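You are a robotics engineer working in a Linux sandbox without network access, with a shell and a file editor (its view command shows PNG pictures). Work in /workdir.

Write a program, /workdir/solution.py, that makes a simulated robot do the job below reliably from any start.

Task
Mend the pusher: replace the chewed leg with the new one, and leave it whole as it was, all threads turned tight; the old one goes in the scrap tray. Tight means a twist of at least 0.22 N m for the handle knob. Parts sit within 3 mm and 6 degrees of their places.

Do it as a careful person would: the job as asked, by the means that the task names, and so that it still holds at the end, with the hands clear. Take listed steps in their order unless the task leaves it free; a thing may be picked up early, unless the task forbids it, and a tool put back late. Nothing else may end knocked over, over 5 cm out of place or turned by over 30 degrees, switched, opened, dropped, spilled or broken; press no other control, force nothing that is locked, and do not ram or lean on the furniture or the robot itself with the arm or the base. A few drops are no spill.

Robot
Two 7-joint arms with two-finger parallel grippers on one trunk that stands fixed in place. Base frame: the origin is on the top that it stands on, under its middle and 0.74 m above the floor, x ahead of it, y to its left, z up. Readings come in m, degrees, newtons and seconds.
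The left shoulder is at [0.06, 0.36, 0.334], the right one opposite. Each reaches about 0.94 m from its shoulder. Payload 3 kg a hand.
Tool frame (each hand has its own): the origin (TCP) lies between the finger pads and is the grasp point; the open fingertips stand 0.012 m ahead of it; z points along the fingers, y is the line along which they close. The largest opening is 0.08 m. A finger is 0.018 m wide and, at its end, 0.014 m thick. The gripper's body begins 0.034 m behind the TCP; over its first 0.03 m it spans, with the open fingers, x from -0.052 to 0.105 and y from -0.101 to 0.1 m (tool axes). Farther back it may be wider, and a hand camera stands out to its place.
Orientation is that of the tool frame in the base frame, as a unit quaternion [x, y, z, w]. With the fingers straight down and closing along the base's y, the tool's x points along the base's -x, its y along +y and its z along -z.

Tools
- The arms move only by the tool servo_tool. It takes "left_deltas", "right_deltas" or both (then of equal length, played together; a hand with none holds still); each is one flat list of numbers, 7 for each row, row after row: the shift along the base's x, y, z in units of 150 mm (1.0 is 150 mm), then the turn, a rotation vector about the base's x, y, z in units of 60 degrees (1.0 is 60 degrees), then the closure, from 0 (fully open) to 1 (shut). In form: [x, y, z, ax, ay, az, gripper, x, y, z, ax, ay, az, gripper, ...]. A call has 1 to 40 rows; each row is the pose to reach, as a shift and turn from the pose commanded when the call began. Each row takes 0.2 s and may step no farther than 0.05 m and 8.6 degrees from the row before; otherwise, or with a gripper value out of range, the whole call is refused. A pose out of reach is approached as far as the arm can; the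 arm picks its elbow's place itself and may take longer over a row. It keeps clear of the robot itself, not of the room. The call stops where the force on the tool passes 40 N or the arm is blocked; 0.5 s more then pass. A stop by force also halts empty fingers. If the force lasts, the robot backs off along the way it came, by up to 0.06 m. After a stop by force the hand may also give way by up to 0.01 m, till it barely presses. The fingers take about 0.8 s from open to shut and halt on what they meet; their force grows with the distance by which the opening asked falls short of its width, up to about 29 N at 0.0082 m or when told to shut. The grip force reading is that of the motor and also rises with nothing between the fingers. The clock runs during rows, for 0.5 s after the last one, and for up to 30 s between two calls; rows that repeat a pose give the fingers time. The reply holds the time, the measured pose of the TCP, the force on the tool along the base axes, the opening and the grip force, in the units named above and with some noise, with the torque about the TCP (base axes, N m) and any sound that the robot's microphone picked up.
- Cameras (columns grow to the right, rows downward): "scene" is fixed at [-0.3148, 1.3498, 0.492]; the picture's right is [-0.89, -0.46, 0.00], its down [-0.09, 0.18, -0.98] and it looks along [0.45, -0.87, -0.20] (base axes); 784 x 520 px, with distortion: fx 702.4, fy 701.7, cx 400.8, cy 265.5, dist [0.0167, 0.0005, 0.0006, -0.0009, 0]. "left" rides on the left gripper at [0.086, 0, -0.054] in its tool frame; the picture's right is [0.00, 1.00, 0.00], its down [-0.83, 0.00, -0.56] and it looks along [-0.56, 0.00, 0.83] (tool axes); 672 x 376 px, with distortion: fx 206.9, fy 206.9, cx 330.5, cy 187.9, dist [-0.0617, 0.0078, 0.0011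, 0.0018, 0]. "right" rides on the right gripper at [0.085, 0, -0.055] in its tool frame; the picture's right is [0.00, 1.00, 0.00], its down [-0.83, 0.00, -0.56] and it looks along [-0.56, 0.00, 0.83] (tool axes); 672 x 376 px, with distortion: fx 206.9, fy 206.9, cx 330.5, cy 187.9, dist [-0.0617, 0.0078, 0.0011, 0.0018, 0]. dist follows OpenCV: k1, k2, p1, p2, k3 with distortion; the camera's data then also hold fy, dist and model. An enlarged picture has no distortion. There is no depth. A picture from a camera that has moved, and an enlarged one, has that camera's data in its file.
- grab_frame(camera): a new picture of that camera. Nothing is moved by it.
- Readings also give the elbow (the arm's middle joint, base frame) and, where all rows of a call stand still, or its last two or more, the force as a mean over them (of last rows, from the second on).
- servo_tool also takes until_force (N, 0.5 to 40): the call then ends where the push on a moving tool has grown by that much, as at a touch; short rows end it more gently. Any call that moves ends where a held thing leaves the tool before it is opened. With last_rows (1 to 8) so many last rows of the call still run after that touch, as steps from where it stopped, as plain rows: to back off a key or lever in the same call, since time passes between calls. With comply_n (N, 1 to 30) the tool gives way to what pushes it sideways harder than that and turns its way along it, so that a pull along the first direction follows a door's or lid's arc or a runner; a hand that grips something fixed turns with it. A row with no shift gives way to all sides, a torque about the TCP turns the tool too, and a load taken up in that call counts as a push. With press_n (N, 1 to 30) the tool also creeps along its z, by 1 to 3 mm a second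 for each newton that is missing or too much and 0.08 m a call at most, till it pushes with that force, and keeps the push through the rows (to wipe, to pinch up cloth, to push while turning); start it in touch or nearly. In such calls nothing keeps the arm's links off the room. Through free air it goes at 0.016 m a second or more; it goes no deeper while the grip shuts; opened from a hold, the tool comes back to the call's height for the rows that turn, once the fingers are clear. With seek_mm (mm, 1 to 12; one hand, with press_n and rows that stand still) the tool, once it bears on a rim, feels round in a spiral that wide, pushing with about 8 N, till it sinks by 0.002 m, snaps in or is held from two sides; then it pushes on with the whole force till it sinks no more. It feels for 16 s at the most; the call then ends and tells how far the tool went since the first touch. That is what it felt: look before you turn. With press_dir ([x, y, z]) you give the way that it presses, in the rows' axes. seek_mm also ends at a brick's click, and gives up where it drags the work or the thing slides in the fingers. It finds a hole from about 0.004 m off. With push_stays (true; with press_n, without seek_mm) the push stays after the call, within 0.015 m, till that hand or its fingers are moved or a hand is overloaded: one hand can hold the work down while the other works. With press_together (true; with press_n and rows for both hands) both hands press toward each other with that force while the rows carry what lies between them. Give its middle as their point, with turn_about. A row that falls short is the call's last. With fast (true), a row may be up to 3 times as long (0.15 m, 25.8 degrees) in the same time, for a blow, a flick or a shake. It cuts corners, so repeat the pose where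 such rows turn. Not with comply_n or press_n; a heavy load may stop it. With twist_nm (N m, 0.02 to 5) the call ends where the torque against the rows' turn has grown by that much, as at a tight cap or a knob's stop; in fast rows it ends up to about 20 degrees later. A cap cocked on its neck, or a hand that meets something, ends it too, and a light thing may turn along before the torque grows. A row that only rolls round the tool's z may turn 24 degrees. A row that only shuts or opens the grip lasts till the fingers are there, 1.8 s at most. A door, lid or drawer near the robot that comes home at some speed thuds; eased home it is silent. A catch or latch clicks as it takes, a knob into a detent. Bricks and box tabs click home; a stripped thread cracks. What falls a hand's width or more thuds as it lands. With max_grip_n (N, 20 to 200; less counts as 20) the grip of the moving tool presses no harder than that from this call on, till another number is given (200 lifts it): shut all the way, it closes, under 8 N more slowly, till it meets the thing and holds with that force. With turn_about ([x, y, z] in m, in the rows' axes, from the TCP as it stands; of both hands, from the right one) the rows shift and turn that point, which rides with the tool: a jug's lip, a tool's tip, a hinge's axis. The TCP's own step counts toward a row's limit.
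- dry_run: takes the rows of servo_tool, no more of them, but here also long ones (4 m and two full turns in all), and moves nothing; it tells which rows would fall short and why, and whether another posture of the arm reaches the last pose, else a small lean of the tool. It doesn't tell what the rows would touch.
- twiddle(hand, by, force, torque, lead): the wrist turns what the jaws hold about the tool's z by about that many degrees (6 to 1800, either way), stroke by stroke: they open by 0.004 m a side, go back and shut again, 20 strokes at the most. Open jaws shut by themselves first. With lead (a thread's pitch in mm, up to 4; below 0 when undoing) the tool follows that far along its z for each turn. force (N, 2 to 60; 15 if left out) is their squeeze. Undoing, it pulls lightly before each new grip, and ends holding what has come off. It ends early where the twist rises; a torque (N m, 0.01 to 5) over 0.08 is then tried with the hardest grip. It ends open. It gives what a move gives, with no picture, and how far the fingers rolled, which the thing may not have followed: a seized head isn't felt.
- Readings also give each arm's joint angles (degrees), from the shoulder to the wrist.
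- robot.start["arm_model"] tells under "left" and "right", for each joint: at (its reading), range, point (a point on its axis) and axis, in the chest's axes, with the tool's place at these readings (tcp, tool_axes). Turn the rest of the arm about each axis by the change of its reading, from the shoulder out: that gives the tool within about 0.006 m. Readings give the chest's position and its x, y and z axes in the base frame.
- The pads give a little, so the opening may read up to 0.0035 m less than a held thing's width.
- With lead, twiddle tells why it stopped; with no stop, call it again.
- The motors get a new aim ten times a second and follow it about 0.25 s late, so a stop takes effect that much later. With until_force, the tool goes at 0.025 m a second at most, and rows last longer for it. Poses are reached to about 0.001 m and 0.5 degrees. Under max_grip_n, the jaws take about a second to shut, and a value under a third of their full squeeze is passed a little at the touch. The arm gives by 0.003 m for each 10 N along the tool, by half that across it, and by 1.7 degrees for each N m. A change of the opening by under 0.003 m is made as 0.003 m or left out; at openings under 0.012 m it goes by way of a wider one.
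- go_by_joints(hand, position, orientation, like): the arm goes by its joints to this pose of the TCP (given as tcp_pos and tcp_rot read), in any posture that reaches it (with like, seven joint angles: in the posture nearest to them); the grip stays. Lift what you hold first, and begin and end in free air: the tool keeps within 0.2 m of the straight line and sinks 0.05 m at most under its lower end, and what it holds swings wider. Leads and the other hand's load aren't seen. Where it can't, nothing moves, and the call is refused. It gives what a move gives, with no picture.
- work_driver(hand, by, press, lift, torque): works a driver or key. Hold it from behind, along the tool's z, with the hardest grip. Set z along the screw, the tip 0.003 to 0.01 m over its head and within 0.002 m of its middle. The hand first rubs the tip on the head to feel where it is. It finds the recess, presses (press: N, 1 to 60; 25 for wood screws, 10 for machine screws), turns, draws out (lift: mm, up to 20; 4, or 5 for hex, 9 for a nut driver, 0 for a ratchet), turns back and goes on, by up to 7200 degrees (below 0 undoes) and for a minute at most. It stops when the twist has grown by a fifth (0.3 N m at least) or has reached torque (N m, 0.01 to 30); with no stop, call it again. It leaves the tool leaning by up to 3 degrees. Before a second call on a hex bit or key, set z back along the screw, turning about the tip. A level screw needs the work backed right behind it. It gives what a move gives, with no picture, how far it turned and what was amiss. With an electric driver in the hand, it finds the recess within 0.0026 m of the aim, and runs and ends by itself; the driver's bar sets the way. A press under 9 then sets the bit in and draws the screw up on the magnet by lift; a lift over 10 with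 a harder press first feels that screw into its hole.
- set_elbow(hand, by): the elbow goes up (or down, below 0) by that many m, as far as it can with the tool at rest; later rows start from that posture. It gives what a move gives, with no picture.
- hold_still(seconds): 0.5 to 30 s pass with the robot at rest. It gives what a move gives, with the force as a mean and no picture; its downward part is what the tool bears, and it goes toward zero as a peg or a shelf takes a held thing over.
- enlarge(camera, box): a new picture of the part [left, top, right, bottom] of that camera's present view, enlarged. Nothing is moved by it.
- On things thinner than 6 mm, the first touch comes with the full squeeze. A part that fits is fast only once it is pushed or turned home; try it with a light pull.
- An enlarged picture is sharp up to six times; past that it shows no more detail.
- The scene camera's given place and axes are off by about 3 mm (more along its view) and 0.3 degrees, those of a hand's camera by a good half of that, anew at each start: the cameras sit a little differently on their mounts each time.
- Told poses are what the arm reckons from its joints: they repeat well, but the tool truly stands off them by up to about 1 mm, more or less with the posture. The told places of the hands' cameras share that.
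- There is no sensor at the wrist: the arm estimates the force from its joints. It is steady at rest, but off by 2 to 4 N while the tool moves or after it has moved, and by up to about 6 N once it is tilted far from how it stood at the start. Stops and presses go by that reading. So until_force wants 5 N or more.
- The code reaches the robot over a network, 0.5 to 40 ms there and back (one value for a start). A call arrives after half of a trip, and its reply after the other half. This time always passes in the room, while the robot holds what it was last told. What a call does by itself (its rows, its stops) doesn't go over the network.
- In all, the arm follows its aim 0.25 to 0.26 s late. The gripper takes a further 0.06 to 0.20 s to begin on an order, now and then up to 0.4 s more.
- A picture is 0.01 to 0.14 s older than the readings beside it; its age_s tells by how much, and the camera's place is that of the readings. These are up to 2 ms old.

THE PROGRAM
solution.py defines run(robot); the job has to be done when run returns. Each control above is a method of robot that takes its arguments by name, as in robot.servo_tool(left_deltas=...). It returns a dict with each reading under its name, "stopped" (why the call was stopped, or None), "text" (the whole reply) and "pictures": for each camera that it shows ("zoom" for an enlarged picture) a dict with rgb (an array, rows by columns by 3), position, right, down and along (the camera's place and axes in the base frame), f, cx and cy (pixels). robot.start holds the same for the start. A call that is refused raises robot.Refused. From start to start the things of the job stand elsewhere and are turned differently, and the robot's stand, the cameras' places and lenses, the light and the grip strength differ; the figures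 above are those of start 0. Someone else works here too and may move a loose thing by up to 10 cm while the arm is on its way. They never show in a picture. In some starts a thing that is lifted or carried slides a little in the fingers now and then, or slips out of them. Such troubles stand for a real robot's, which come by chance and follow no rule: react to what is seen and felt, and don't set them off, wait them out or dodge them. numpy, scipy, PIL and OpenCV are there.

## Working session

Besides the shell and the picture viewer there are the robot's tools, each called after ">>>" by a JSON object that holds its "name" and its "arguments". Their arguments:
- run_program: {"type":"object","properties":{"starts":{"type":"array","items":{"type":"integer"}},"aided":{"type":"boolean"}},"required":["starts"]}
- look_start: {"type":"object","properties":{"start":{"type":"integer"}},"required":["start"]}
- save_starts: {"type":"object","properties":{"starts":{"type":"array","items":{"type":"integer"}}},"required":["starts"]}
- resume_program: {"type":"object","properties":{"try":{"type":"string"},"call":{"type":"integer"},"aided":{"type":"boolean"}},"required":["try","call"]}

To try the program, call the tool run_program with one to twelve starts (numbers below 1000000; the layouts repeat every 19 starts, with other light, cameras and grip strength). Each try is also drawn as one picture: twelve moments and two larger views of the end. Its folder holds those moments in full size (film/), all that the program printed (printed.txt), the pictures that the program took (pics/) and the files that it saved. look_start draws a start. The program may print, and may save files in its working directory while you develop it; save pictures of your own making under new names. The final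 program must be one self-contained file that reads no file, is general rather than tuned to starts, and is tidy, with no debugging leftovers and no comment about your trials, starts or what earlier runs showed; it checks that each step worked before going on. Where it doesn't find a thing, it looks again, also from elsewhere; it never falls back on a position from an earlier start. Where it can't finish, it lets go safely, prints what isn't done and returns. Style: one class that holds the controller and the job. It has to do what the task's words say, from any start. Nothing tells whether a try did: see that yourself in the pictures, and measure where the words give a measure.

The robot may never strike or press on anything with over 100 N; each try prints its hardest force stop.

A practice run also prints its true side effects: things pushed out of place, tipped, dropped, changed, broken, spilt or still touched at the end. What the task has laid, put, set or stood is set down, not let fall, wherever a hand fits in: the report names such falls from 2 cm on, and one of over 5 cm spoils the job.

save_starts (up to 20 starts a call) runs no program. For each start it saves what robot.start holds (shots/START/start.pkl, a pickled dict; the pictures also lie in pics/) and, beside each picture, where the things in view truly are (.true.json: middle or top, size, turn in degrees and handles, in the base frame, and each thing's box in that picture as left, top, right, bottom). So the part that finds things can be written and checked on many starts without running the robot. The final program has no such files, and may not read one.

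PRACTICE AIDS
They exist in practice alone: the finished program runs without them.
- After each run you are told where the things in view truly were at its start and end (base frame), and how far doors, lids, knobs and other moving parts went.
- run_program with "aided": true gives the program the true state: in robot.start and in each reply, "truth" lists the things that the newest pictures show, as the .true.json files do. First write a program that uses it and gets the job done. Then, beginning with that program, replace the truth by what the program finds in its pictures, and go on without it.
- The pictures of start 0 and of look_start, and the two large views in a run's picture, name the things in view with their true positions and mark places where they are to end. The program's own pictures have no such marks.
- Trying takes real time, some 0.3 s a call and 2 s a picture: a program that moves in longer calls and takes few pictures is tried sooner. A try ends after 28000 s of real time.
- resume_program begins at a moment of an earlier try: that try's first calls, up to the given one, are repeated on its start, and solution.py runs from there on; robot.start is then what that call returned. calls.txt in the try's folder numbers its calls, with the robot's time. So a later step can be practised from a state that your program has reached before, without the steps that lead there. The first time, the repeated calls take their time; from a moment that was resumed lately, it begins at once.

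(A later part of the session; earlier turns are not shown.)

```bash
cd /workdir && sed -n 520,900p src/c_job.py
```

```text
                    fits.append((pose @ rest, support + 0.1))
        pose, support = max(fits, key=lambda result: merit(*result))
        if merit(pose, support) < 0.45:
            return False
        self.put(name, None, max(lookalikes(name, pose), key=lambda alike: np.vdot(alike, last)))
        return True

    def seated(self, name, pose):
        """Whether a part at this pose sits on its seat; a knob may be anywhere on its thread."""
        seat = self.pose("sole") @ SEATS[name]
        step = min((offset(seat, alike) for alike in lookalikes(name, pose)), key=np.linalg.norm)
        if name in KNOBS:
            askew = tilt(pose) > 12 or not -0.003 < step[2] < 0.012
        else:
            askew = np.linalg.norm(step[3:]) > 0.06 or abs(step[2]) > 0.003
        return not askew and np.linalg.norm(step[:2]) < 0.004

    def take_stock(self, views):
        """Follow the standing things near these views, in case they have been pushed."""
        middle = np.mean([view.camera[:2, 3] for view in views], axis=0)
        for name in [name for name in SHAPES if self.holder[name] is None and name not in self.lost]:
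            if np.linalg.norm(self.pose(name)[:2, 3] - middle) < 0.27 and not self.refit(name, views):
                self.seek(views, name, 0.07)

    def hunt(self, name):
        """Look for a lost thing from near where it was, or failing that over the whole workplace."""
        look_for = self.seek if name in ("sole", "tray") else self.locate
        for _ in range(3):
            spot = upright(self.pose(name))
            self.use(min(HANDS, key=lambda hand: self.reluctance(hand) + self.strain(
                hand, self.with_wrist(hand, *spot[:3, 3], -45)[None])[0]))
            views = self.views_round(spot)
            self.take_stock(views)
            if not look_for(views, name, 0.2):
                if not look_for(self.overview(), name, 1.0):
                    break
            elif np.linalg.norm((self.pose(name) - spot)[:2, 3]) < 0.1:
                return
        raise RuntimeError(f"the {name} is nowhere to be seen")

    def peek(self, name, goal):
        """Look past the load at the thing that it is to go into, from beside its goal."""
        load = self.held()
        above = raised(goal, 0.1 - goal[2, 3]) @ np.linalg.inv(self.taken)
        poses = np.array([above @ frame(0.035, y) for y in (0.06, -0.06)])
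        heights = self.heights()
        cost = (self.effort(self.hand, poses, heights)
                + crowding(heights, poses @ self.taken, self.footprint(load)))
        self.travel(poses[cost.argmin()])
        view = self.look()
        self.see_in_hand(load, view)
        self.find(name, view)

    def views_round(self, pose):
        """Three near views from all sides, taken above the nearest spot that the arm has room at."""
        spots = GRID[::2, ::2, :2].reshape(-1, 2)
        cost = (20 * np.linalg.norm(spots - pose[:2, 3], axis=1) + 99 * (spots[:, 0] > 0.42)
                + self.strain(self.hand, self.with_wrist(self.hand, *spots.T, 0, -45)))
        views = []
        for wrist in (-165, -45, 70):
            self.travel(self.with_wrist(self.hand, *spots[cost.argmin()], 0.21, wrist))
            views.append(self.look())
        return views

    def overview(self):
        """High views of the whole workplace by the working hand."""
        views = []
        self.rise(0.25)
        for y, yaw in ((0.19, 90), (0.19, 0), (-0.17, 0), (-0.17, -90)):
            self.travel(frame(0.38, SIDE[self.hand] * y, 0.36, SIDE[self.hand] * yaw) @ DOWN)
            views.append(self.look())
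        return views

    def survey(self):
        """Find the pusher, the tray and the new leg, and map what else is on the table."""
        self.holder.clear()
        for self.hand in HANDS:
            self.rise(0.38)
        outer, inner = sorted(HANDS, key=lambda hand: -SIDE[hand] * self.aim[hand][1, 3])
        self.hand = inner
        self.move(frame(0.45, SIDE[inner] * 0.15, 0.38, heading(self.aim[inner])) @ DOWN)
        self.use(inner)
        views = self.overview()
        for name in ("sole", "tray", "new leg"):
            self.put(name, None, frame(0.3))
            if name == "sole":
                for part in SEATS.keys() - {"sole", "new leg"}:
                    self.holder[part], self.local[part] = "sole", SEATS[part]
            if not self.seek(views, name, 1.0):
                self.use(outer if self.hand == inner else inner)
                views = self.overview()
                if not self.seek(views, name, 1.0):
                    raise RuntimeError(f"the {name} is nowhere to be seen")
        self.map_table(views)

    def map_table(self, views):
        """Mark the bare table; take small things on it as low, large ones as rising slopes."""
        views = [masked(view, self.scene(), 3) for view in views]
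        match, seen = evidence(views, GRID, TABLE)
        apart = CELL * ndimage.distance_transform_edt(top_view(self.scene(), MAP_X, MAP_Y)[0] == 0)
        wide = (match * seen > 0.5).any(axis=0) | ((apart < 0.09) & ~seen.any(axis=0))
        patches, _ = ndimage.label(ndimage.binary_opening(ndimage.binary_closing(wide), iterations=2))
        wide = patches == np.bincount(patches[patches > 0]).argmax()
        row = np.arange(len(MAP_X))[:, None]
        last_bare = np.maximum.accumulate(np.where(wide, row, -1), axis=0)
        slope = np.minimum(0.012 + 1.5 * CELL * (row - last_bare), 0.28)
        small = ndimage.binary_opening(unlike_table(views, GRID + (0, 0, 0.016)), np.ones((2, 2)))
        self.bare = ndimage.binary_opening(wide & ~(small & (apart > 0.04)), iterations=2)
        self.clutter = np.float32(np.where(wide, 0.025, slope)
                                  * (~self.bare & (last_bare >= 0) & ~self.robot_cells(0.05)))

    def calibrate(self, hand):
        """Find a hand camera's true seat from three views of the pusher round one spot."""
        self.use(hand)
        views = self.views_round(self.pose("sole"))
        self.find("sole", views[0])
        pose, support, mount = fit(views, self.model("sole"), self.scene(self.group("sole")),
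                                   upright(self.pose("sole")), STANDING, (6, 3, 2, 2), MOUNT)
        if support < SURE:
            raise RuntimeError("the views of the pusher do not agree")
        self.mount[self.hand] = self.mount[self.hand] @ mount
        scars = [self.scars(views, pose @ SEATS[leg]) for leg in ("old leg", "good leg")]
        self.put("sole", None, pose)
        if scars[1] > scars[0]:
            self.put("sole", None, pose @ frame(yaw=180))
            for knob in KNOBS:
                self.local[knob] = self.local[knob] @ frame(yaw=180)

    def scars(self, views, leg):
        """The share of a leg's top that the saw has marked black."""
        points = carry(leg, np.array([(x, 0.002 * y, 0.043) for x in np.arange(-0.085, 0.085, 0.001)
                                      for y in (-1, 1)]))
        match, seen = evidence(views, points[None], ORANGE)
        for shown, view in zip(seen, views):
            eye = view.camera[:3, 3]
            shown &= cast(self.scene(), eye, points - eye)[0] > 0.97
        return (seen & (match < 0.3)).sum() / max(seen.sum(), 1)

    def see_in_hand(self, name, view):
        """Fit the held thing, which may have slid or tipped between the pads."""
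        tool, slack = self.tool(self.hand), KNOB_IN_HAND if name in KNOBS else IN_HAND
        guesses = self.variants(name, tool @ self.taken)[:3 if name in KNOBS else 1]
        pose, support = self.best_fit([view], name, guesses, slack, (10, 5, 3, 2))
        if support < SURE:
            guesses = [tool @ nudge([x, 0, z, 0, lean, 0]) @ self.taken for x in (-0.012, 0, 0.012)
                       for z in (0, 0.004) for lean in (-0.12, 0, 0.12)]
            pose, support = self.best_fit([view], name, guesses, slack, (20, 10, 5, 3, 2))
        if support < LIKELY:
            self.lost.add(name)
            raise RuntimeError(f"the {name} does not sit well in the hand")
        self.put(name, self.hand, pose)

    def see_seated(self, name, view):
        """Fit a part where it sits on the sole; gives its step from its proper seat."""
        seat = self.pose("sole") @ SEATS[name]
        guesses = self.variants(name, self.pose(name)) if name in KNOBS else [seat]
        pose, support = self.best_fit([view], name, guesses,
                                      KNOB_SEATED if name in KNOBS else SEATED, (8, 4, 2, 2))
        if support < LIKELY:
            self.lost.add(name)
            raise RuntimeError(f"the {name} is not on the pusher")
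        self.put(name, "sole", pose)
        return offset(seat, pose)

    def check_seated(self, name):
        view = self.look()
        self.find("sole", view, leeway=1.0)
        return self.see_seated(name, view)

    # ---- Choosing

    def free_spots(self, name, rest=np.eye(4)):
        """Places on the bare table for a thing that is to rest like this, with a cost for each."""
        heights = np.maximum(self.heights(self.group(name)), np.float32(0.02) * ~self.bare)
        spots = GRID[::4, ::4][widened(heights, 0.025)[::4, ::4] == 0]
        turns = np.array([0]) if name in KNOBS else np.arange(-180, 180, 15)
        here = self.pose(name)
        poses = frame(spots[:, :1], spots[:, 1:2], 0, heading(here) + turns).reshape(-1, 4, 4)
        cost = crowding(heights, poses, self.footprint(name, rest))
        cost += np.tile(0.003 * abs(turns), len(spots))
        cost += 3 * np.linalg.norm(poses[:, :2, 3] - here[:2, 3], axis=1)
        cost += heights_under(widened(np.float32(~self.bare), 0.08), poses, np.zeros((1, 3)))[:, 0]
        cost += np.interp(np.linalg.norm(poses[:, :2, 3], axis=1), (0.15, 0.21, 0.26), (8, 1, 0))
        elbow_room = 0.175 if name == "handle" else 0.075
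        for other in {"sole", "tray", "new leg"} - {name}:
            distance = np.linalg.norm(poses[:, :2, 3] - self.pose(other)[:2, 3], axis=1)
            cost += 40 * np.maximum(elbow_room - distance, 0)
        return poses, cost

    def choose(self, name, goals, costs, onto=None):
        """The easiest hand, grip and goal for moving a thing, or None if there is no way."""
        # A part that is to be fitted is taken near its middle, a seated leg clear of the studs.
        offsets = GRIPS[name].offsets[:1 if onto == "sole" else 3 if self.holder[name] == "sole" else 4]
        if self.held():
            grips = [(self.hand, np.linalg.inv(self.local[name]), 0)]
            if onto == "sole" and not self.well_held(name):
                return None
        else:
            here = self.heights(self.group(self.root(name)))
            grips = [(hand, grip_on(name, yaw, along), 25 * along + self.reluctance(hand))
                     for hand in HANDS for along in offsets
                     for yaw in range(0, 360, 18 if name in KNOBS else 180)]
            grips = [(hand, grip, cost + self.effort(hand, (self.pose(name) @ grip)[None], here)[0])
                     for hand, grip, cost in grips]
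            grips = sorted(grips, key=lambda option: option[2])[:12]
        there = self.heights(self.group(name) + (self.group(onto) if onto and name not in KNOBS else []))
        keep = np.argsort(costs)[:2500]
        goals, costs, options = goals[keep], costs[keep], []
        for hand, grip, cost in grips:
            total = cost + costs + self.effort(hand, goals @ grip, there)
            options += [(total[i] + 2 * rank, hand, grip, goals[i])
                        for rank, i in enumerate(np.argsort(total)[:4])]
        for cost, hand, grip, goal in sorted(options, key=lambda option: option[0])[:16]:
            if cost < 25:
                self.use(hand)
                if self.reachable(self.errand(name, grip, goal)):
                    return SimpleNamespace(grip=grip, goal=goal, cost=cost)
        return None

    def reluctance(self, hand):
        """The cost of changing hands, and of a hand's setbacks in the present step."""
        return 0.7 * (hand != self.hand) + 3 * max(self.setbacks.count(hand) - 1, 0)

    def well_held(self, name):
        """Whether the load hangs level and near its middle, as it must for a close fit."""
        local = self.local[name]
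        return abs(local[0, 3]) < GRIPS[name].offsets[0] + 0.012 and -local[2, 2] > np.cos(0.06)

    def effort(self, hand, poses, heights):
        return self.strain(hand, poses) + crowding(heights, poses, UNDERSIDE)

    def errand(self, name, grip, goal):
        """The poses that the working hand would pass in bringing a thing to a goal."""
        start, poses = self.aim[self.hand], []
        if not self.held():
            take = self.pose(name) @ grip
            poses, start = self.route(start, raised(take, 0.07)) + [take] * 3, raised(take, 0.05)
        return poses + self.route(start, raised(goal @ grip, 0.04), name, grip) + [goal @ grip]

    # ---- Taking and putting

    def pick(self, name, grip):
        """Look at a thing from just above, take it and lift it clear."""
        style, root = GRIPS[name], self.root(name)
        self.opening[self.hand] = 0.08
        self.travel(raised(self.pose(name) @ grip, 0.07))
        self.untwist()
        view, before = self.look(), self.pose(name)
        self.find(root, view)
        if root != name:
            self.see_seated(name, view)
        if name == "old leg" and root != name and self.scars([view], self.pose(name)) < 0.05:
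            raise RuntimeError("this leg shows no saw marks")
        pose = self.pose(name)
        pose = frame(*pose[:3, 3], heading(before if name in KNOBS else pose))
        self.opening[self.hand] = style.opening
        self.close_in(name, pose @ grip, 0.025)
        self.check_gap(name)
        self.take(name, np.linalg.inv(grip) @ frame(yaw=heading(self.pose(name)) - heading(pose)))
        self.move(raised(self.aim[self.hand], style.entry if root != name else 0.012), 0.008)
        self.see_in_hand(name, self.look())
        self.lost.discard(name)

    def close_in(self, name, tool, height):
        """Feel the way down round a thing from this height and shut the fingers on it."""
        self.lost.add(name)
        self.move(raised(tool, height))
        if self.move(tool, 0.005, until_force=9) and (self.tool(self.hand) - tool)[2, 3] > 0.004:
            raise RuntimeError(f"the fingers landed on the {name}")
        self.set_jaws(0)

    def take(self, name, local):
        self.holder[name], self.local[name], self.taken = self.hand, local, local
        self.width = self.reading("finger_gap")

    def check_gap(self, name):
        if abs(self.reading("finger_gap") - GRIPS[name].width) > 0.004:
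            raise RuntimeError(f"the fingers missed the {name}")

    def lower(self, goal, force=7):
        """Go down until the load bears on something; gives how far short of the goal that is."""
        if not self.move(raised(goal, 0.006), 0.004, until_force=force):
            self.move(raised(goal, -0.005), 0.002, until_force=force)
        return self.tool(self.hand)[2, 3] - goal[2, 3]

    def release(self, name, holder, pose):
        self.put(name, holder, pose)
        self.set_jaws(max(GRIPS[name].opening, self.width + 0.013))
        self.move(raised(self.aim[self.hand], 0.07))
        self.opening[self.hand] = 0.08

    def set_down(self, name, goal, onto=None):
        """Stand the held thing on the table, or in the tray."""
        if onto:
            inside = np.linalg.inv(self.pose(onto)) @ goal
            self.peek(onto, goal)
            goal = upright(self.pose(onto)) @ inside
        tool, doubtful = goal @ np.linalg.inv(self.local[name]), name in self.lost
        self.travel(raised(tool, 0.04 if onto or doubtful else 0.015))
        if abs(self.lower(tool, 12 if doubtful else 7)) > 0.006 and not doubtful:
            self.lost.add(name)
            raise RuntimeError(f"the {name} did not come to stand")
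        self.release(name, onto, goal)

    def insert(self, name, goal):
        """Line the held part up with its seat by eye and slide it down into it."""
        style = GRIPS[name]
        seat = np.linalg.inv(self.pose("sole")) @ goal
        for shift in ((0, 0), (0, 0), (0, -1), (1, 0), (-1, 0), (0, 1), (1.5, -1), (-1.5, -1)):
            if name in BARS:
                self.peek("sole", self.pose("sole") @ seat)
            self.travel(raised(self.seat_pose(name, seat, shift), style.entry + 0.004))
            for _ in range(3):
                view = self.look()
                self.see_in_hand(name, view)
                if not self.well_held(name):
                    raise RuntimeError(f"the {name} has shifted in the fingers")
                if name not in BARS:
                    self.find("sole", view)
                goal = self.seat_pose(name, seat, shift)
                step = offset(self.tool(self.hand), raised(goal, style.entry))
                self.move(raised(goal, style.entry), 0.01)
                if np.linalg.norm(step[:2]) + 0.1 * np.linalg.norm(step[3:]) < 0.003:
                    break
            if abs(self.lower(raised(goal, 0.008 * (name in KNOBS)))) < 0.003:
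                return
            self.move(raised(goal, style.entry), 0.01)
        raise RuntimeError(f"the {name} does not go in")

    def seat_pose(self, name, seat, shift):
        """The tool pose that puts the held part on its seat, or so many mm beside it."""
        seat = upright(self.pose("sole")) @ frame(*0.001 * np.array(shift)) @ seat
        if name not in KNOBS:
            return seat @ np.linalg.inv(self.local[name])
        level = frame(yaw=heading(self.aim[self.hand])) @ DOWN
        return frame(*seat[:3, 3] - carry(level, self.local[name][:3, 3])) @ level

    def bring(self, name, aims, onto=None):
        """Take a thing for one of the goals that aims() gives, if need be by way of the table."""
        for _ in range(3):
            if not self.held():
                plan = self.choose(name, *aims(), onto) or self.choose(name, *self.relay_spots(name))
                if not plan:
                    raise RuntimeError(f"no hand reaches the {name}")
                self.pick(name, plan.grip)
            plan = self.choose(name, *aims(), onto)
            if plan:
                return plan.goal
            self.unload()
        raise RuntimeError(f"there is no way to bring the {name} to its place")

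    def relay_spots(self, name, rest=np.eye(4)):
        """Free places that both hands reach."""
        poses, cost = self.free_spots(name, rest)
        for hand in HANDS:
            reach = np.linalg.norm(poses[:, :2, 3] - self.base[hand], axis=1)
            cost += np.interp(reach, (0.28, 0.36, 0.62, 0.75), (3, 0, 0, 3))
        return poses, cost

    def unload(self):
        """Put the load down on a free spot, as near upright as the hand can manage."""
        name, rest = self.held(), np.eye(4)
        if name in self.lost:
            rest = righted(self.local[name])[1] if name in KNOBS else DOWN @ self.local[name]
            rest = grounded(SHAPES[name], np.linalg.inv(upright(rest)) @ rest)
        goals, costs = self.turned(name, *self.relay_spots(name, rest))
        if tilt(rest) > 45:
            # It has to be taken once more as it lies, so one of its best grips needs ample room.
            heights = widened(self.heights(), 0.015)
            grips = sorted(fallen_grips(name, rest), key=lambda grip: grip[2])[:4]
            costs += np.min([cost + self.effort(hand, goals @ tool, heights)
                             for tool, _, cost in grips for hand in HANDS], axis=0)
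        plan = self.choose(name, goals @ rest, costs)
        if not plan:
            raise RuntimeError(f"there is no room for the {name}")
        self.set_down(name, plan.goal)

    def turned(self, name, poses, costs):
        """Goals for a knob in every turn, since any will do; other goals as they are."""
        if name not in KNOBS:
            return poses, costs
```

```bash
cd /workdir && sed -n 900,1274p src/c_job.py
```

```text
            return poses, costs
        turns = np.arange(-180, 180, 30)[:, None]
        return (frame(*poses[:, :3, 3].T, heading(self.pose(name)) + turns).reshape(-1, 4, 4),
                (costs + 0.002 * abs(turns)).ravel())

    # ---- Retrieving

    def retrieve(self, name):
        """Find a lost thing again and, unless it is in its place, stand it on a free spot."""
        for turn in range(7):
            self.hunt(name)
            if name in ("sole", "tray") or self.settled(name, 10 if turn else 0.1):
                self.lost.remove(name)
                return
            if not self.take_fallen(name):
                self.drag(name)
                continue
            along, camera = np.linalg.inv(self.taken)[0, [3, 0]]
            if name not in KNOBS and toppled(roll_of(-self.taken[2])) and along * camera > 0.08:
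                self.hand_over(name)
            self.unload()
        raise RuntimeError(f"the {name} can't be stood up")

    def settled(self, name, crowd):
        """Whether a part is on its seat, scrapped, or standing with no more than this crowding."""
        pose = self.pose(name)
        if self.seated(name, pose):
            seat = self.pose("sole") @ SEATS[name]
            if name in KNOBS:
                self.unwound[name] = np.clip(360 * (pose - seat)[2, 3] / PITCH - 300, 0, THREAD)
                seat = frame(*seat[:2, 3], pose[2, 3], heading(pose))
            self.put(name, "sole", seat)
        elif name == "old leg" and self.in_tray(name):
            self.put(name, "tray", pose)
        elif (tilt(pose) < (15 if name in KNOBS else 5) and pose[2, 3] < 0.004
              and crowding(self.heights([name]), upright(pose)[None], self.footprint(name))[0] < crowd):
            self.put(name, None, upright(pose))
        else:
            return False
        return True

    def in_tray(self, name):
        points = carry(np.linalg.inv(self.pose("tray")) @ self.pose(name), spots_on(SHAPES[name]))
        return (abs(points) < (0.135, 0.0425, 0.055)).all()

    def take_fallen(self, name):
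        """Pick a part up as it lies; False if there is no room for the fingers."""
        heights, options = self.heights([name]), []
        floor = np.minimum(heights, 0.004)
        for tool, width, cost in fallen_grips(name, self.pose(name)):
            points = hand_points(width + 0.014)
            tool = raised(tool, max(heights_under(floor, tool[None], points).max() + 0.002, 0))
            options.append((cost, crowding(heights, tool[None], points)[0], [tool], width))
        choice = self.approach(options)
        if not choice:
            return False
        (tool,), width = choice
        self.opening[self.hand] = width + 0.014
        self.close_in(name, tool, 0.05)
        if self.reading("finger_gap") < 0.006:
            raise RuntimeError(f"the fingers missed the {name}")
        self.take(name, np.linalg.inv(tool) @ self.pose(name))
        clear = tool if name in KNOBS else raised(levelled(tool), 0.12 * abs(tool[2, 0]))
        self.move(raised(clear, GRIPS[name].entry + 0.015), 0.008)
        return True

    def approach(self, options):
        """Of (cost, crowding, tool poses, detail), go above the easiest that a hand can pass."""
        ranked = []
        for (cost, crowd, poses, detail), hand in product(options, HANDS):
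            strain = self.strain(hand, np.array(poses)).max()
            if max(crowd, strain) < 10:
                ranked.append((cost + crowd + strain + self.reluctance(hand), hand, poses, detail))
        for _, hand, poses, detail in sorted(ranked, key=lambda option: option[0])[:12]:
            self.use(hand)
            hover = raised(poses[0], 0.2 - poses[0][2, 3])
            if self.reachable(self.route(self.aim[hand], hover)[::-2][::-1] + poses):
                self.travel(hover)
                self.untwist()
                return poses, detail
        return None

    def drag(self, name):
        """Draw a part out into the open, with the shut fingertips pressed onto it."""
        heights, spots = self.heights([name]), carry(self.pose(name), spots_on(SHAPES[name]))
        turns = frame(yaw=np.arange(0, 360, 15))
        room = sum(crowding(heights, frame(*far * turns[:, :2, 0].T), spots) for far in (0.02, 0.04))
        way = frame(*0.04 * turns[room.argmin(), :2, 0])
        top = spots[np.linalg.norm((spots - spots.mean(axis=0))[:, :2], axis=1) < 0.025, 2].max()
        touches = frame(*spots.mean(axis=0)[:2], top + 0.012) @ turns @ DOWN
        crowds = np.maximum(*(crowding(heights, poses, hand_points(0))
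                              for poses in (touches, way @ touches)))
        choice = self.approach([(0, crowd, [touch, way @ touch], None)
                                for crowd, touch in zip(crowds, touches)])
        if not choice:
            raise RuntimeError(f"no hand reaches the {name}")
        touch = choice[0][0]
        self.opening[self.hand] = 0
        self.move(raised(touch, 0.03))
        if self.move(raised(touch, -0.012), 0.003, until_force=6):
            self.move(way @ self.aim[self.hand], 0.003, press_n=6)
        self.rise(0.2)

    def hand_over(self, name):
        """Pass a fallen bar to the other hand, which takes it a quarter turn nearer to its top."""
        giver, point = self.hand, np.linalg.inv(self.taken)[:3, 3]
        roll, end = 90 * round(roll_of(-self.taken[2]) / 90), np.sign(point[0])
        grip = frame(*point) @ rolled(-roll) @ frame(yaw=90 - 90 * end) @ DOWN
        place, width = grip_across(name, roll - 90 * np.sign(roll), -GRIPS[name].offsets[0] * end)
        other_grip = place @ frame(yaw=90 + 90 * end) @ DOWN
        bar = min((frame(0.41, 0, 0.33, yaw) @ rolled(roll - 45 * np.sign(roll)) for yaw in (0, 180)),
                  key=lambda bar: SIDE[giver] * (bar @ grip)[1, 2])
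        self.travel(levelled(bar @ grip))
        self.untwist()
        self.move(bar @ grip)
        self.hand = OTHER[giver]
        try:
            self.opening[self.hand] = 0.07
            self.travel(bar @ other_grip @ frame(z=-0.15))
            self.move(bar @ other_grip @ frame(z=-0.04))
            if not self.move(bar @ other_grip, 0.005, until_force=9):
                self.set_jaws(0)
                if abs(self.reading("finger_gap") - width) < 0.005:
                    self.take(name, np.linalg.inv(other_grip))
                    self.hand = giver
        finally:
            self.set_jaws(0.07)
            self.move(self.aim[self.hand] @ frame(z=-0.15))
            self.use(self.holder[name])
        self.move(levelled(self.aim[self.hand]))

    # ---- Knobs

    def knob_plans(self, knob, soles, heights):
        """For each hand and facing: its cost of working on a knob, at each pose of the sole."""
        outward = soles @ SEATS[knob] @ frame(z=TURNING_HEIGHT, yaw=180 * (knob == KNOBS[0]))
        return {(hand, facing): 0.5 * (facing == 180) + np.max(
            [self.effort(hand, outward @ frame(yaw=facing + yaw) @ DOWN, heights)
             for yaw in np.linspace(-SWING, SWING, 7)], axis=0) for hand in HANDS for facing in (0, 180)}

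    def over_knob(self, knob, turn):
        """The tool pose for turning a knob, so many degrees from the camera pointing outward."""
        z = SEATS[knob][2, 3] + TURNING_HEIGHT + PITCH * np.clip(self.unwound[knob], 0, THREAD) / 360
        return frame(*self.axis, z, heading(self.pose("sole")) + 180 * (knob == KNOBS[0]) + turn) @ DOWN

    def stud(self, knob):
        return (self.pose("sole") @ SEATS[knob])[:2, 3]

    def see_knob(self, knob, leeway):
        """Look at a knob on the pusher; where its height belies the count of turns, trust that."""
        seen = 360 * self.check_seated(knob)[2] / PITCH
        if np.linalg.norm(self.stud(knob) - self.axis) > leeway:
            raise RuntimeError("the pusher has shifted")
        if abs(seen - min(self.unwound[knob], THREAD)) > 900:
            self.unwound[knob] = np.clip(seen, 0, THREAD)

    def reach_knob(self, knob):
        """Bring the open fingers of a hand down round a knob; gives the hand's facing."""
        self.axis = self.stud(knob)
        plans = self.knob_plans(knob, self.pose("sole")[None], self.heights(self.group("sole")))
        for hand, facing in sorted(plans, key=lambda key: plans[key][0] + self.reluctance(key[0])):
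            self.use(hand)
            hover = raised(self.over_knob(knob, facing), 0.06)
            swing = [self.over_knob(knob, facing + yaw) for yaw in (0, SWING, 0, -SWING)]
            if self.reachable(self.route(self.aim[hand], hover)[::-3][::-1] + swing):
                break
        else:
            raise RuntimeError(f"no hand reaches the {knob}")
        self.opening[hand] = 0.08
        self.travel(hover)
        self.untwist()
        self.see_knob(knob, 0.015)
        self.axis = self.stud(knob)
        self.opening[hand] = GRIPS[knob].opening
        self.move(raised(self.over_knob(knob, facing), 0.025))
        if self.move(self.over_knob(knob, facing), 0.005, until_force=9):
            raise RuntimeError(f"the fingers landed on the {knob}")
        return facing

    def stroke(self, knob, facing, sense):
        """Take hold of a knob and turn it as far as the hand can. True if it resisted hard."""
        # A lobe has to point straight at one of the pads, or the grip would squeeze the knob out.
        lobe = heading(self.pose(knob)) + 90 - heading(self.over_knob(knob, facing - SWING * sense))
        skip = max(0, (sense * lobe + 6) % 36 - 6)
        aim, start = self.aim[self.hand], self.over_knob(knob, facing - (SWING - skip) * sense)
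        level = frame(*start[:3, 3], heading(aim)) @ DOWN
        rows = self.straight(aim, level) + helix(level, wrap(heading(start) - heading(aim)), 22, 0)
        self.servo(rows + rows[-1:], [GRIPS[knob].opening] * len(rows) + [0])
        self.check_gap(knob)
        if self.unwound[knob] < (200 if sense < 0 else 100):
            turned, resisted = self.firm_turn(knob, sense)
        else:
            turned, resisted = 2 * SWING - skip, False
            self.servo(helix(start, turned * sense, 22, PITCH))
        self.unwound[knob] += turned * sense
        self.local[knob] = self.local[knob] @ frame(z=PITCH * turned * sense / 360, yaw=turned * sense)
        return resisted

    def let_go(self, knob):
        if not self.opening[self.hand]:
            self.set_jaws(GRIPS[knob].opening)
        self.see_knob(knob, 0.007)

    def firm_turn(self, knob, sense):
        """Turn the held knob by one lobe while pressing the pusher onto the table to hold it.

        The press slants toward the pusher's middle, so that the far end grips the table too.
        """
        start, inward = self.aim[self.hand], self.pose("sole")[:2, 3] - self.stud(knob)
        press = {"press_n": float(min(18, 0.56 * self.reading("grip_force"))),
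                 "press_dir": [*(0.27 * inward / np.linalg.norm(inward)).tolist(), -0.96]}
        self.servo([start] * 6, **press)
        aim, stop = self.aim[self.hand], {"twist_nm": TIGHT} if sense < 0 else {}
        stopped = self.servo(helix(aim, 72 * sense, 4, 0), **press, **stop)
        end = self.tool(self.hand)
        # The press leaves the arm's aim some way below the tool, so this lift may come out short.
        with suppress(RuntimeError):
            self.servo([end, raised(end, 0.008)], [GRIPS[knob].opening] * 2)
        self.aim[self.hand] = self.tool(self.hand)
        if start[2, 3] - end[2, 3] > 0.005:
            raise RuntimeError(f"the {knob} slid between the pads")
        return abs(wrap(heading(end) - heading(aim))), stopped

    def unscrew(self, knob):
        facing = self.reach_knob(knob)
        for _ in range(36):
            self.stroke(knob, facing, 1)
            if self.unwound[knob] > THREAD + 150:
                self.take(knob, np.linalg.inv(frame(z=TURNING_HEIGHT) @ DOWN))
                self.move(raised(self.aim[self.hand], GRIPS[knob].entry), 0.005)
                self.see_in_hand(knob, self.look())
                return
            self.let_go(knob)
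        raise RuntimeError(f"the {knob} does not come off")

    def tighten(self, knob):
        """Screw a knob down until it has three times resisted hard and is seen to turn no farther."""
        facing, stalls = self.reach_knob(knob), 0
        for _ in range(40):
            before = heading(self.local[knob])
            stalls = stalls + 1 if self.stroke(knob, facing, -1) else 0
            self.let_go(knob)
            gain = abs((heading(self.local[knob]) - before + 36) % 72 - 36)
            if stalls > 4 or stalls > 2 and gain < 7:
                self.move(raised(self.aim[self.hand], 0.06))
                if self.unwound[knob] > 300:
                    raise RuntimeError(f"the {knob} has jammed above its seat")
                return
        raise RuntimeError(f"the {knob} does not come tight")

    # ---- The job

    def sites(self):
        """Places for the pusher near its own, with the cost of the knob work at each."""
        here = self.pose("sole")
        steps = np.arange(-0.16, 0.161, 0.02)
        moves = np.array([(x, y, yaw) for x in steps for y in steps for yaw in range(-90, 91, 15)])
        poses = frame(*(here[:2, 3] + moves[:, :2]).T, 0, heading(here) + moves[:, 2])
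        heights = self.heights(self.group("sole"))
        work = sum(np.min(list(self.knob_plans(knob, poses, heights).values()), axis=0) for knob in KNOBS)
        room = crowding(np.maximum(heights, np.float32(0.02) * ~self.bare), poses, self.footprint("sole"))
        return poses, work + room + 8 * np.linalg.norm(moves * [1, 1, 0.0015], axis=1)

    def make_room(self):
        """Move the pusher if a knob stands where no hand can work on it with ease."""
        here, heights = self.pose("sole"), self.heights(self.group("sole"))
        if self.held() or any(min(self.knob_plans(knob, here[None], heights).values())[0] > 4
                              for knob in KNOBS):
            self.home = self.home or [here]
            self.set_down("sole", self.bring("sole", self.sites))

    def put_back(self):
        if self.home:
            self.set_down("sole", self.bring("sole", lambda: (np.array(self.home), np.zeros(1))))

    def take_off(self, name):
        """Take a part off the pusher and stand it on the table."""
        if name in KNOBS and self.holder[name] == "sole":
            self.unscrew(name)
        if self.holder[name]:
            self.set_down(name, self.bring(name, lambda: self.turned(name, *self.free_spots(name))))

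    def scrap(self, name):
        def aims():
            steps = np.array([(x, y) for x in (0, -0.012, 0.012) for y in (0, -0.01, 0.01)])
            return (np.array([self.pose("tray") @ frame(x, y, 0.004, yaw) @ frame(y=-0.005)
                              for yaw in (0, 180) for x, y in steps]),
                    np.tile(60 * np.linalg.norm(steps, axis=1), 2))
        if self.holder[name] != "tray":
            self.set_down(name, self.bring(name, aims, "tray"), "tray")
            pose, support = self.best_fit([self.look()], name, [self.pose(name)], STANDING, (8, 4, 2, 2))
            self.put(name, "tray", pose)
            if support < LIKELY or not self.in_tray(name):
                self.lost.add(name)
                raise RuntimeError(f"the {name} is not seen in the tray")

    def assemble(self, name):
        def aims():
            flips = (0, 180) if name in BARS else (0,)
            poses = np.array([self.pose("sole") @ SEATS[name] @ frame(yaw=yaw) for yaw in flips])
            return self.turned(name, poses, np.array(flips) / 45)
        if self.holder[name] != "sole":
            self.insert(name, self.bring(name, aims, "sole"))
            seat = self.pose("sole") @ SEATS[name]
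            if name in KNOBS:
                self.unwound[name] = THREAD
                seat = raised(seat, PITCH * THREAD / 360)
            self.release(name, "sole", seat)
        if name in KNOBS:
            self.tighten(name)
        elif np.linalg.norm(self.check_seated(name)[:3]) > 0.0028:
            self.lost.add(name)
            raise RuntimeError(f"the {name} is not right down in its seat")

    def attempt(self, task, step, *arguments):
        """Do a step; after a setback, set things right and try it afresh."""
        self.setbacks = []
        while len(self.setbacks) < 8:
            try:
                if self.setbacks:
                    self.recover()
                step(*arguments)
                return True
            except (RuntimeError, self.robot.Refused) as setback:
                print(f"Trying to {task}: {setback}")
                self.setbacks.append(self.hand)
        return False

    def back_off(self):
        """Get the hand up into free air, and the arm back into its natural posture."""
        with suppress(RuntimeError):
            if not self.held() and not self.opening[self.hand]:
                self.set_jaws(min(self.reading("finger_gap") + 0.016, 0.08))
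        with suppress(RuntimeError):
            self.rise(0.2)
        self.untwist()
        with suppress(RuntimeError):
            self.move(levelled(self.aim[self.hand]))

    def recover(self):
        self.back_off()
        if OTHER[self.hand] in self.holder.values():
            self.use(OTHER[self.hand])
        if self.held() and (self.lost or len(self.setbacks) > 1):
            self.unload()
        for name in [name for name in SHAPES if name in self.lost]:
            self.retrieve(name)

    def withdraw(self):
        """Set down what is still held and take the hands clear."""
        self.back_off()
        if self.held():
            self.lost.add(self.held())
            self.unload()
        self.use(self.hand)
        self.park()

    def mend(self):
        steps = [("find the things", self.survey),
                 *((f"set the {hand} camera true", self.calibrate, hand) for hand in HANDS),
                 ("make room round the pusher", self.make_room),
                 *((f"take the {name} off", self.take_off, name) for name in (*KNOBS, *BARS[::-1])),
                 ("put the old leg in the scrap tray", self.scrap, "old leg"),
                 *((f"fit the {name}", self.assemble, name)
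                   for name in ("new leg", *BARS, *KNOBS[::-1])),
                 ("put the pusher back in its place", self.put_back)]
        while steps and self.attempt(*steps[0]):
            steps.pop(0)
        self.lost.clear()
        self.attempt("take the hands clear", self.withdraw)
        print("Not done: " + ", ".join(step[0] for step in steps) if steps else "The pusher is mended.")


def run(robot):
    PusherMender(robot).mend()
```

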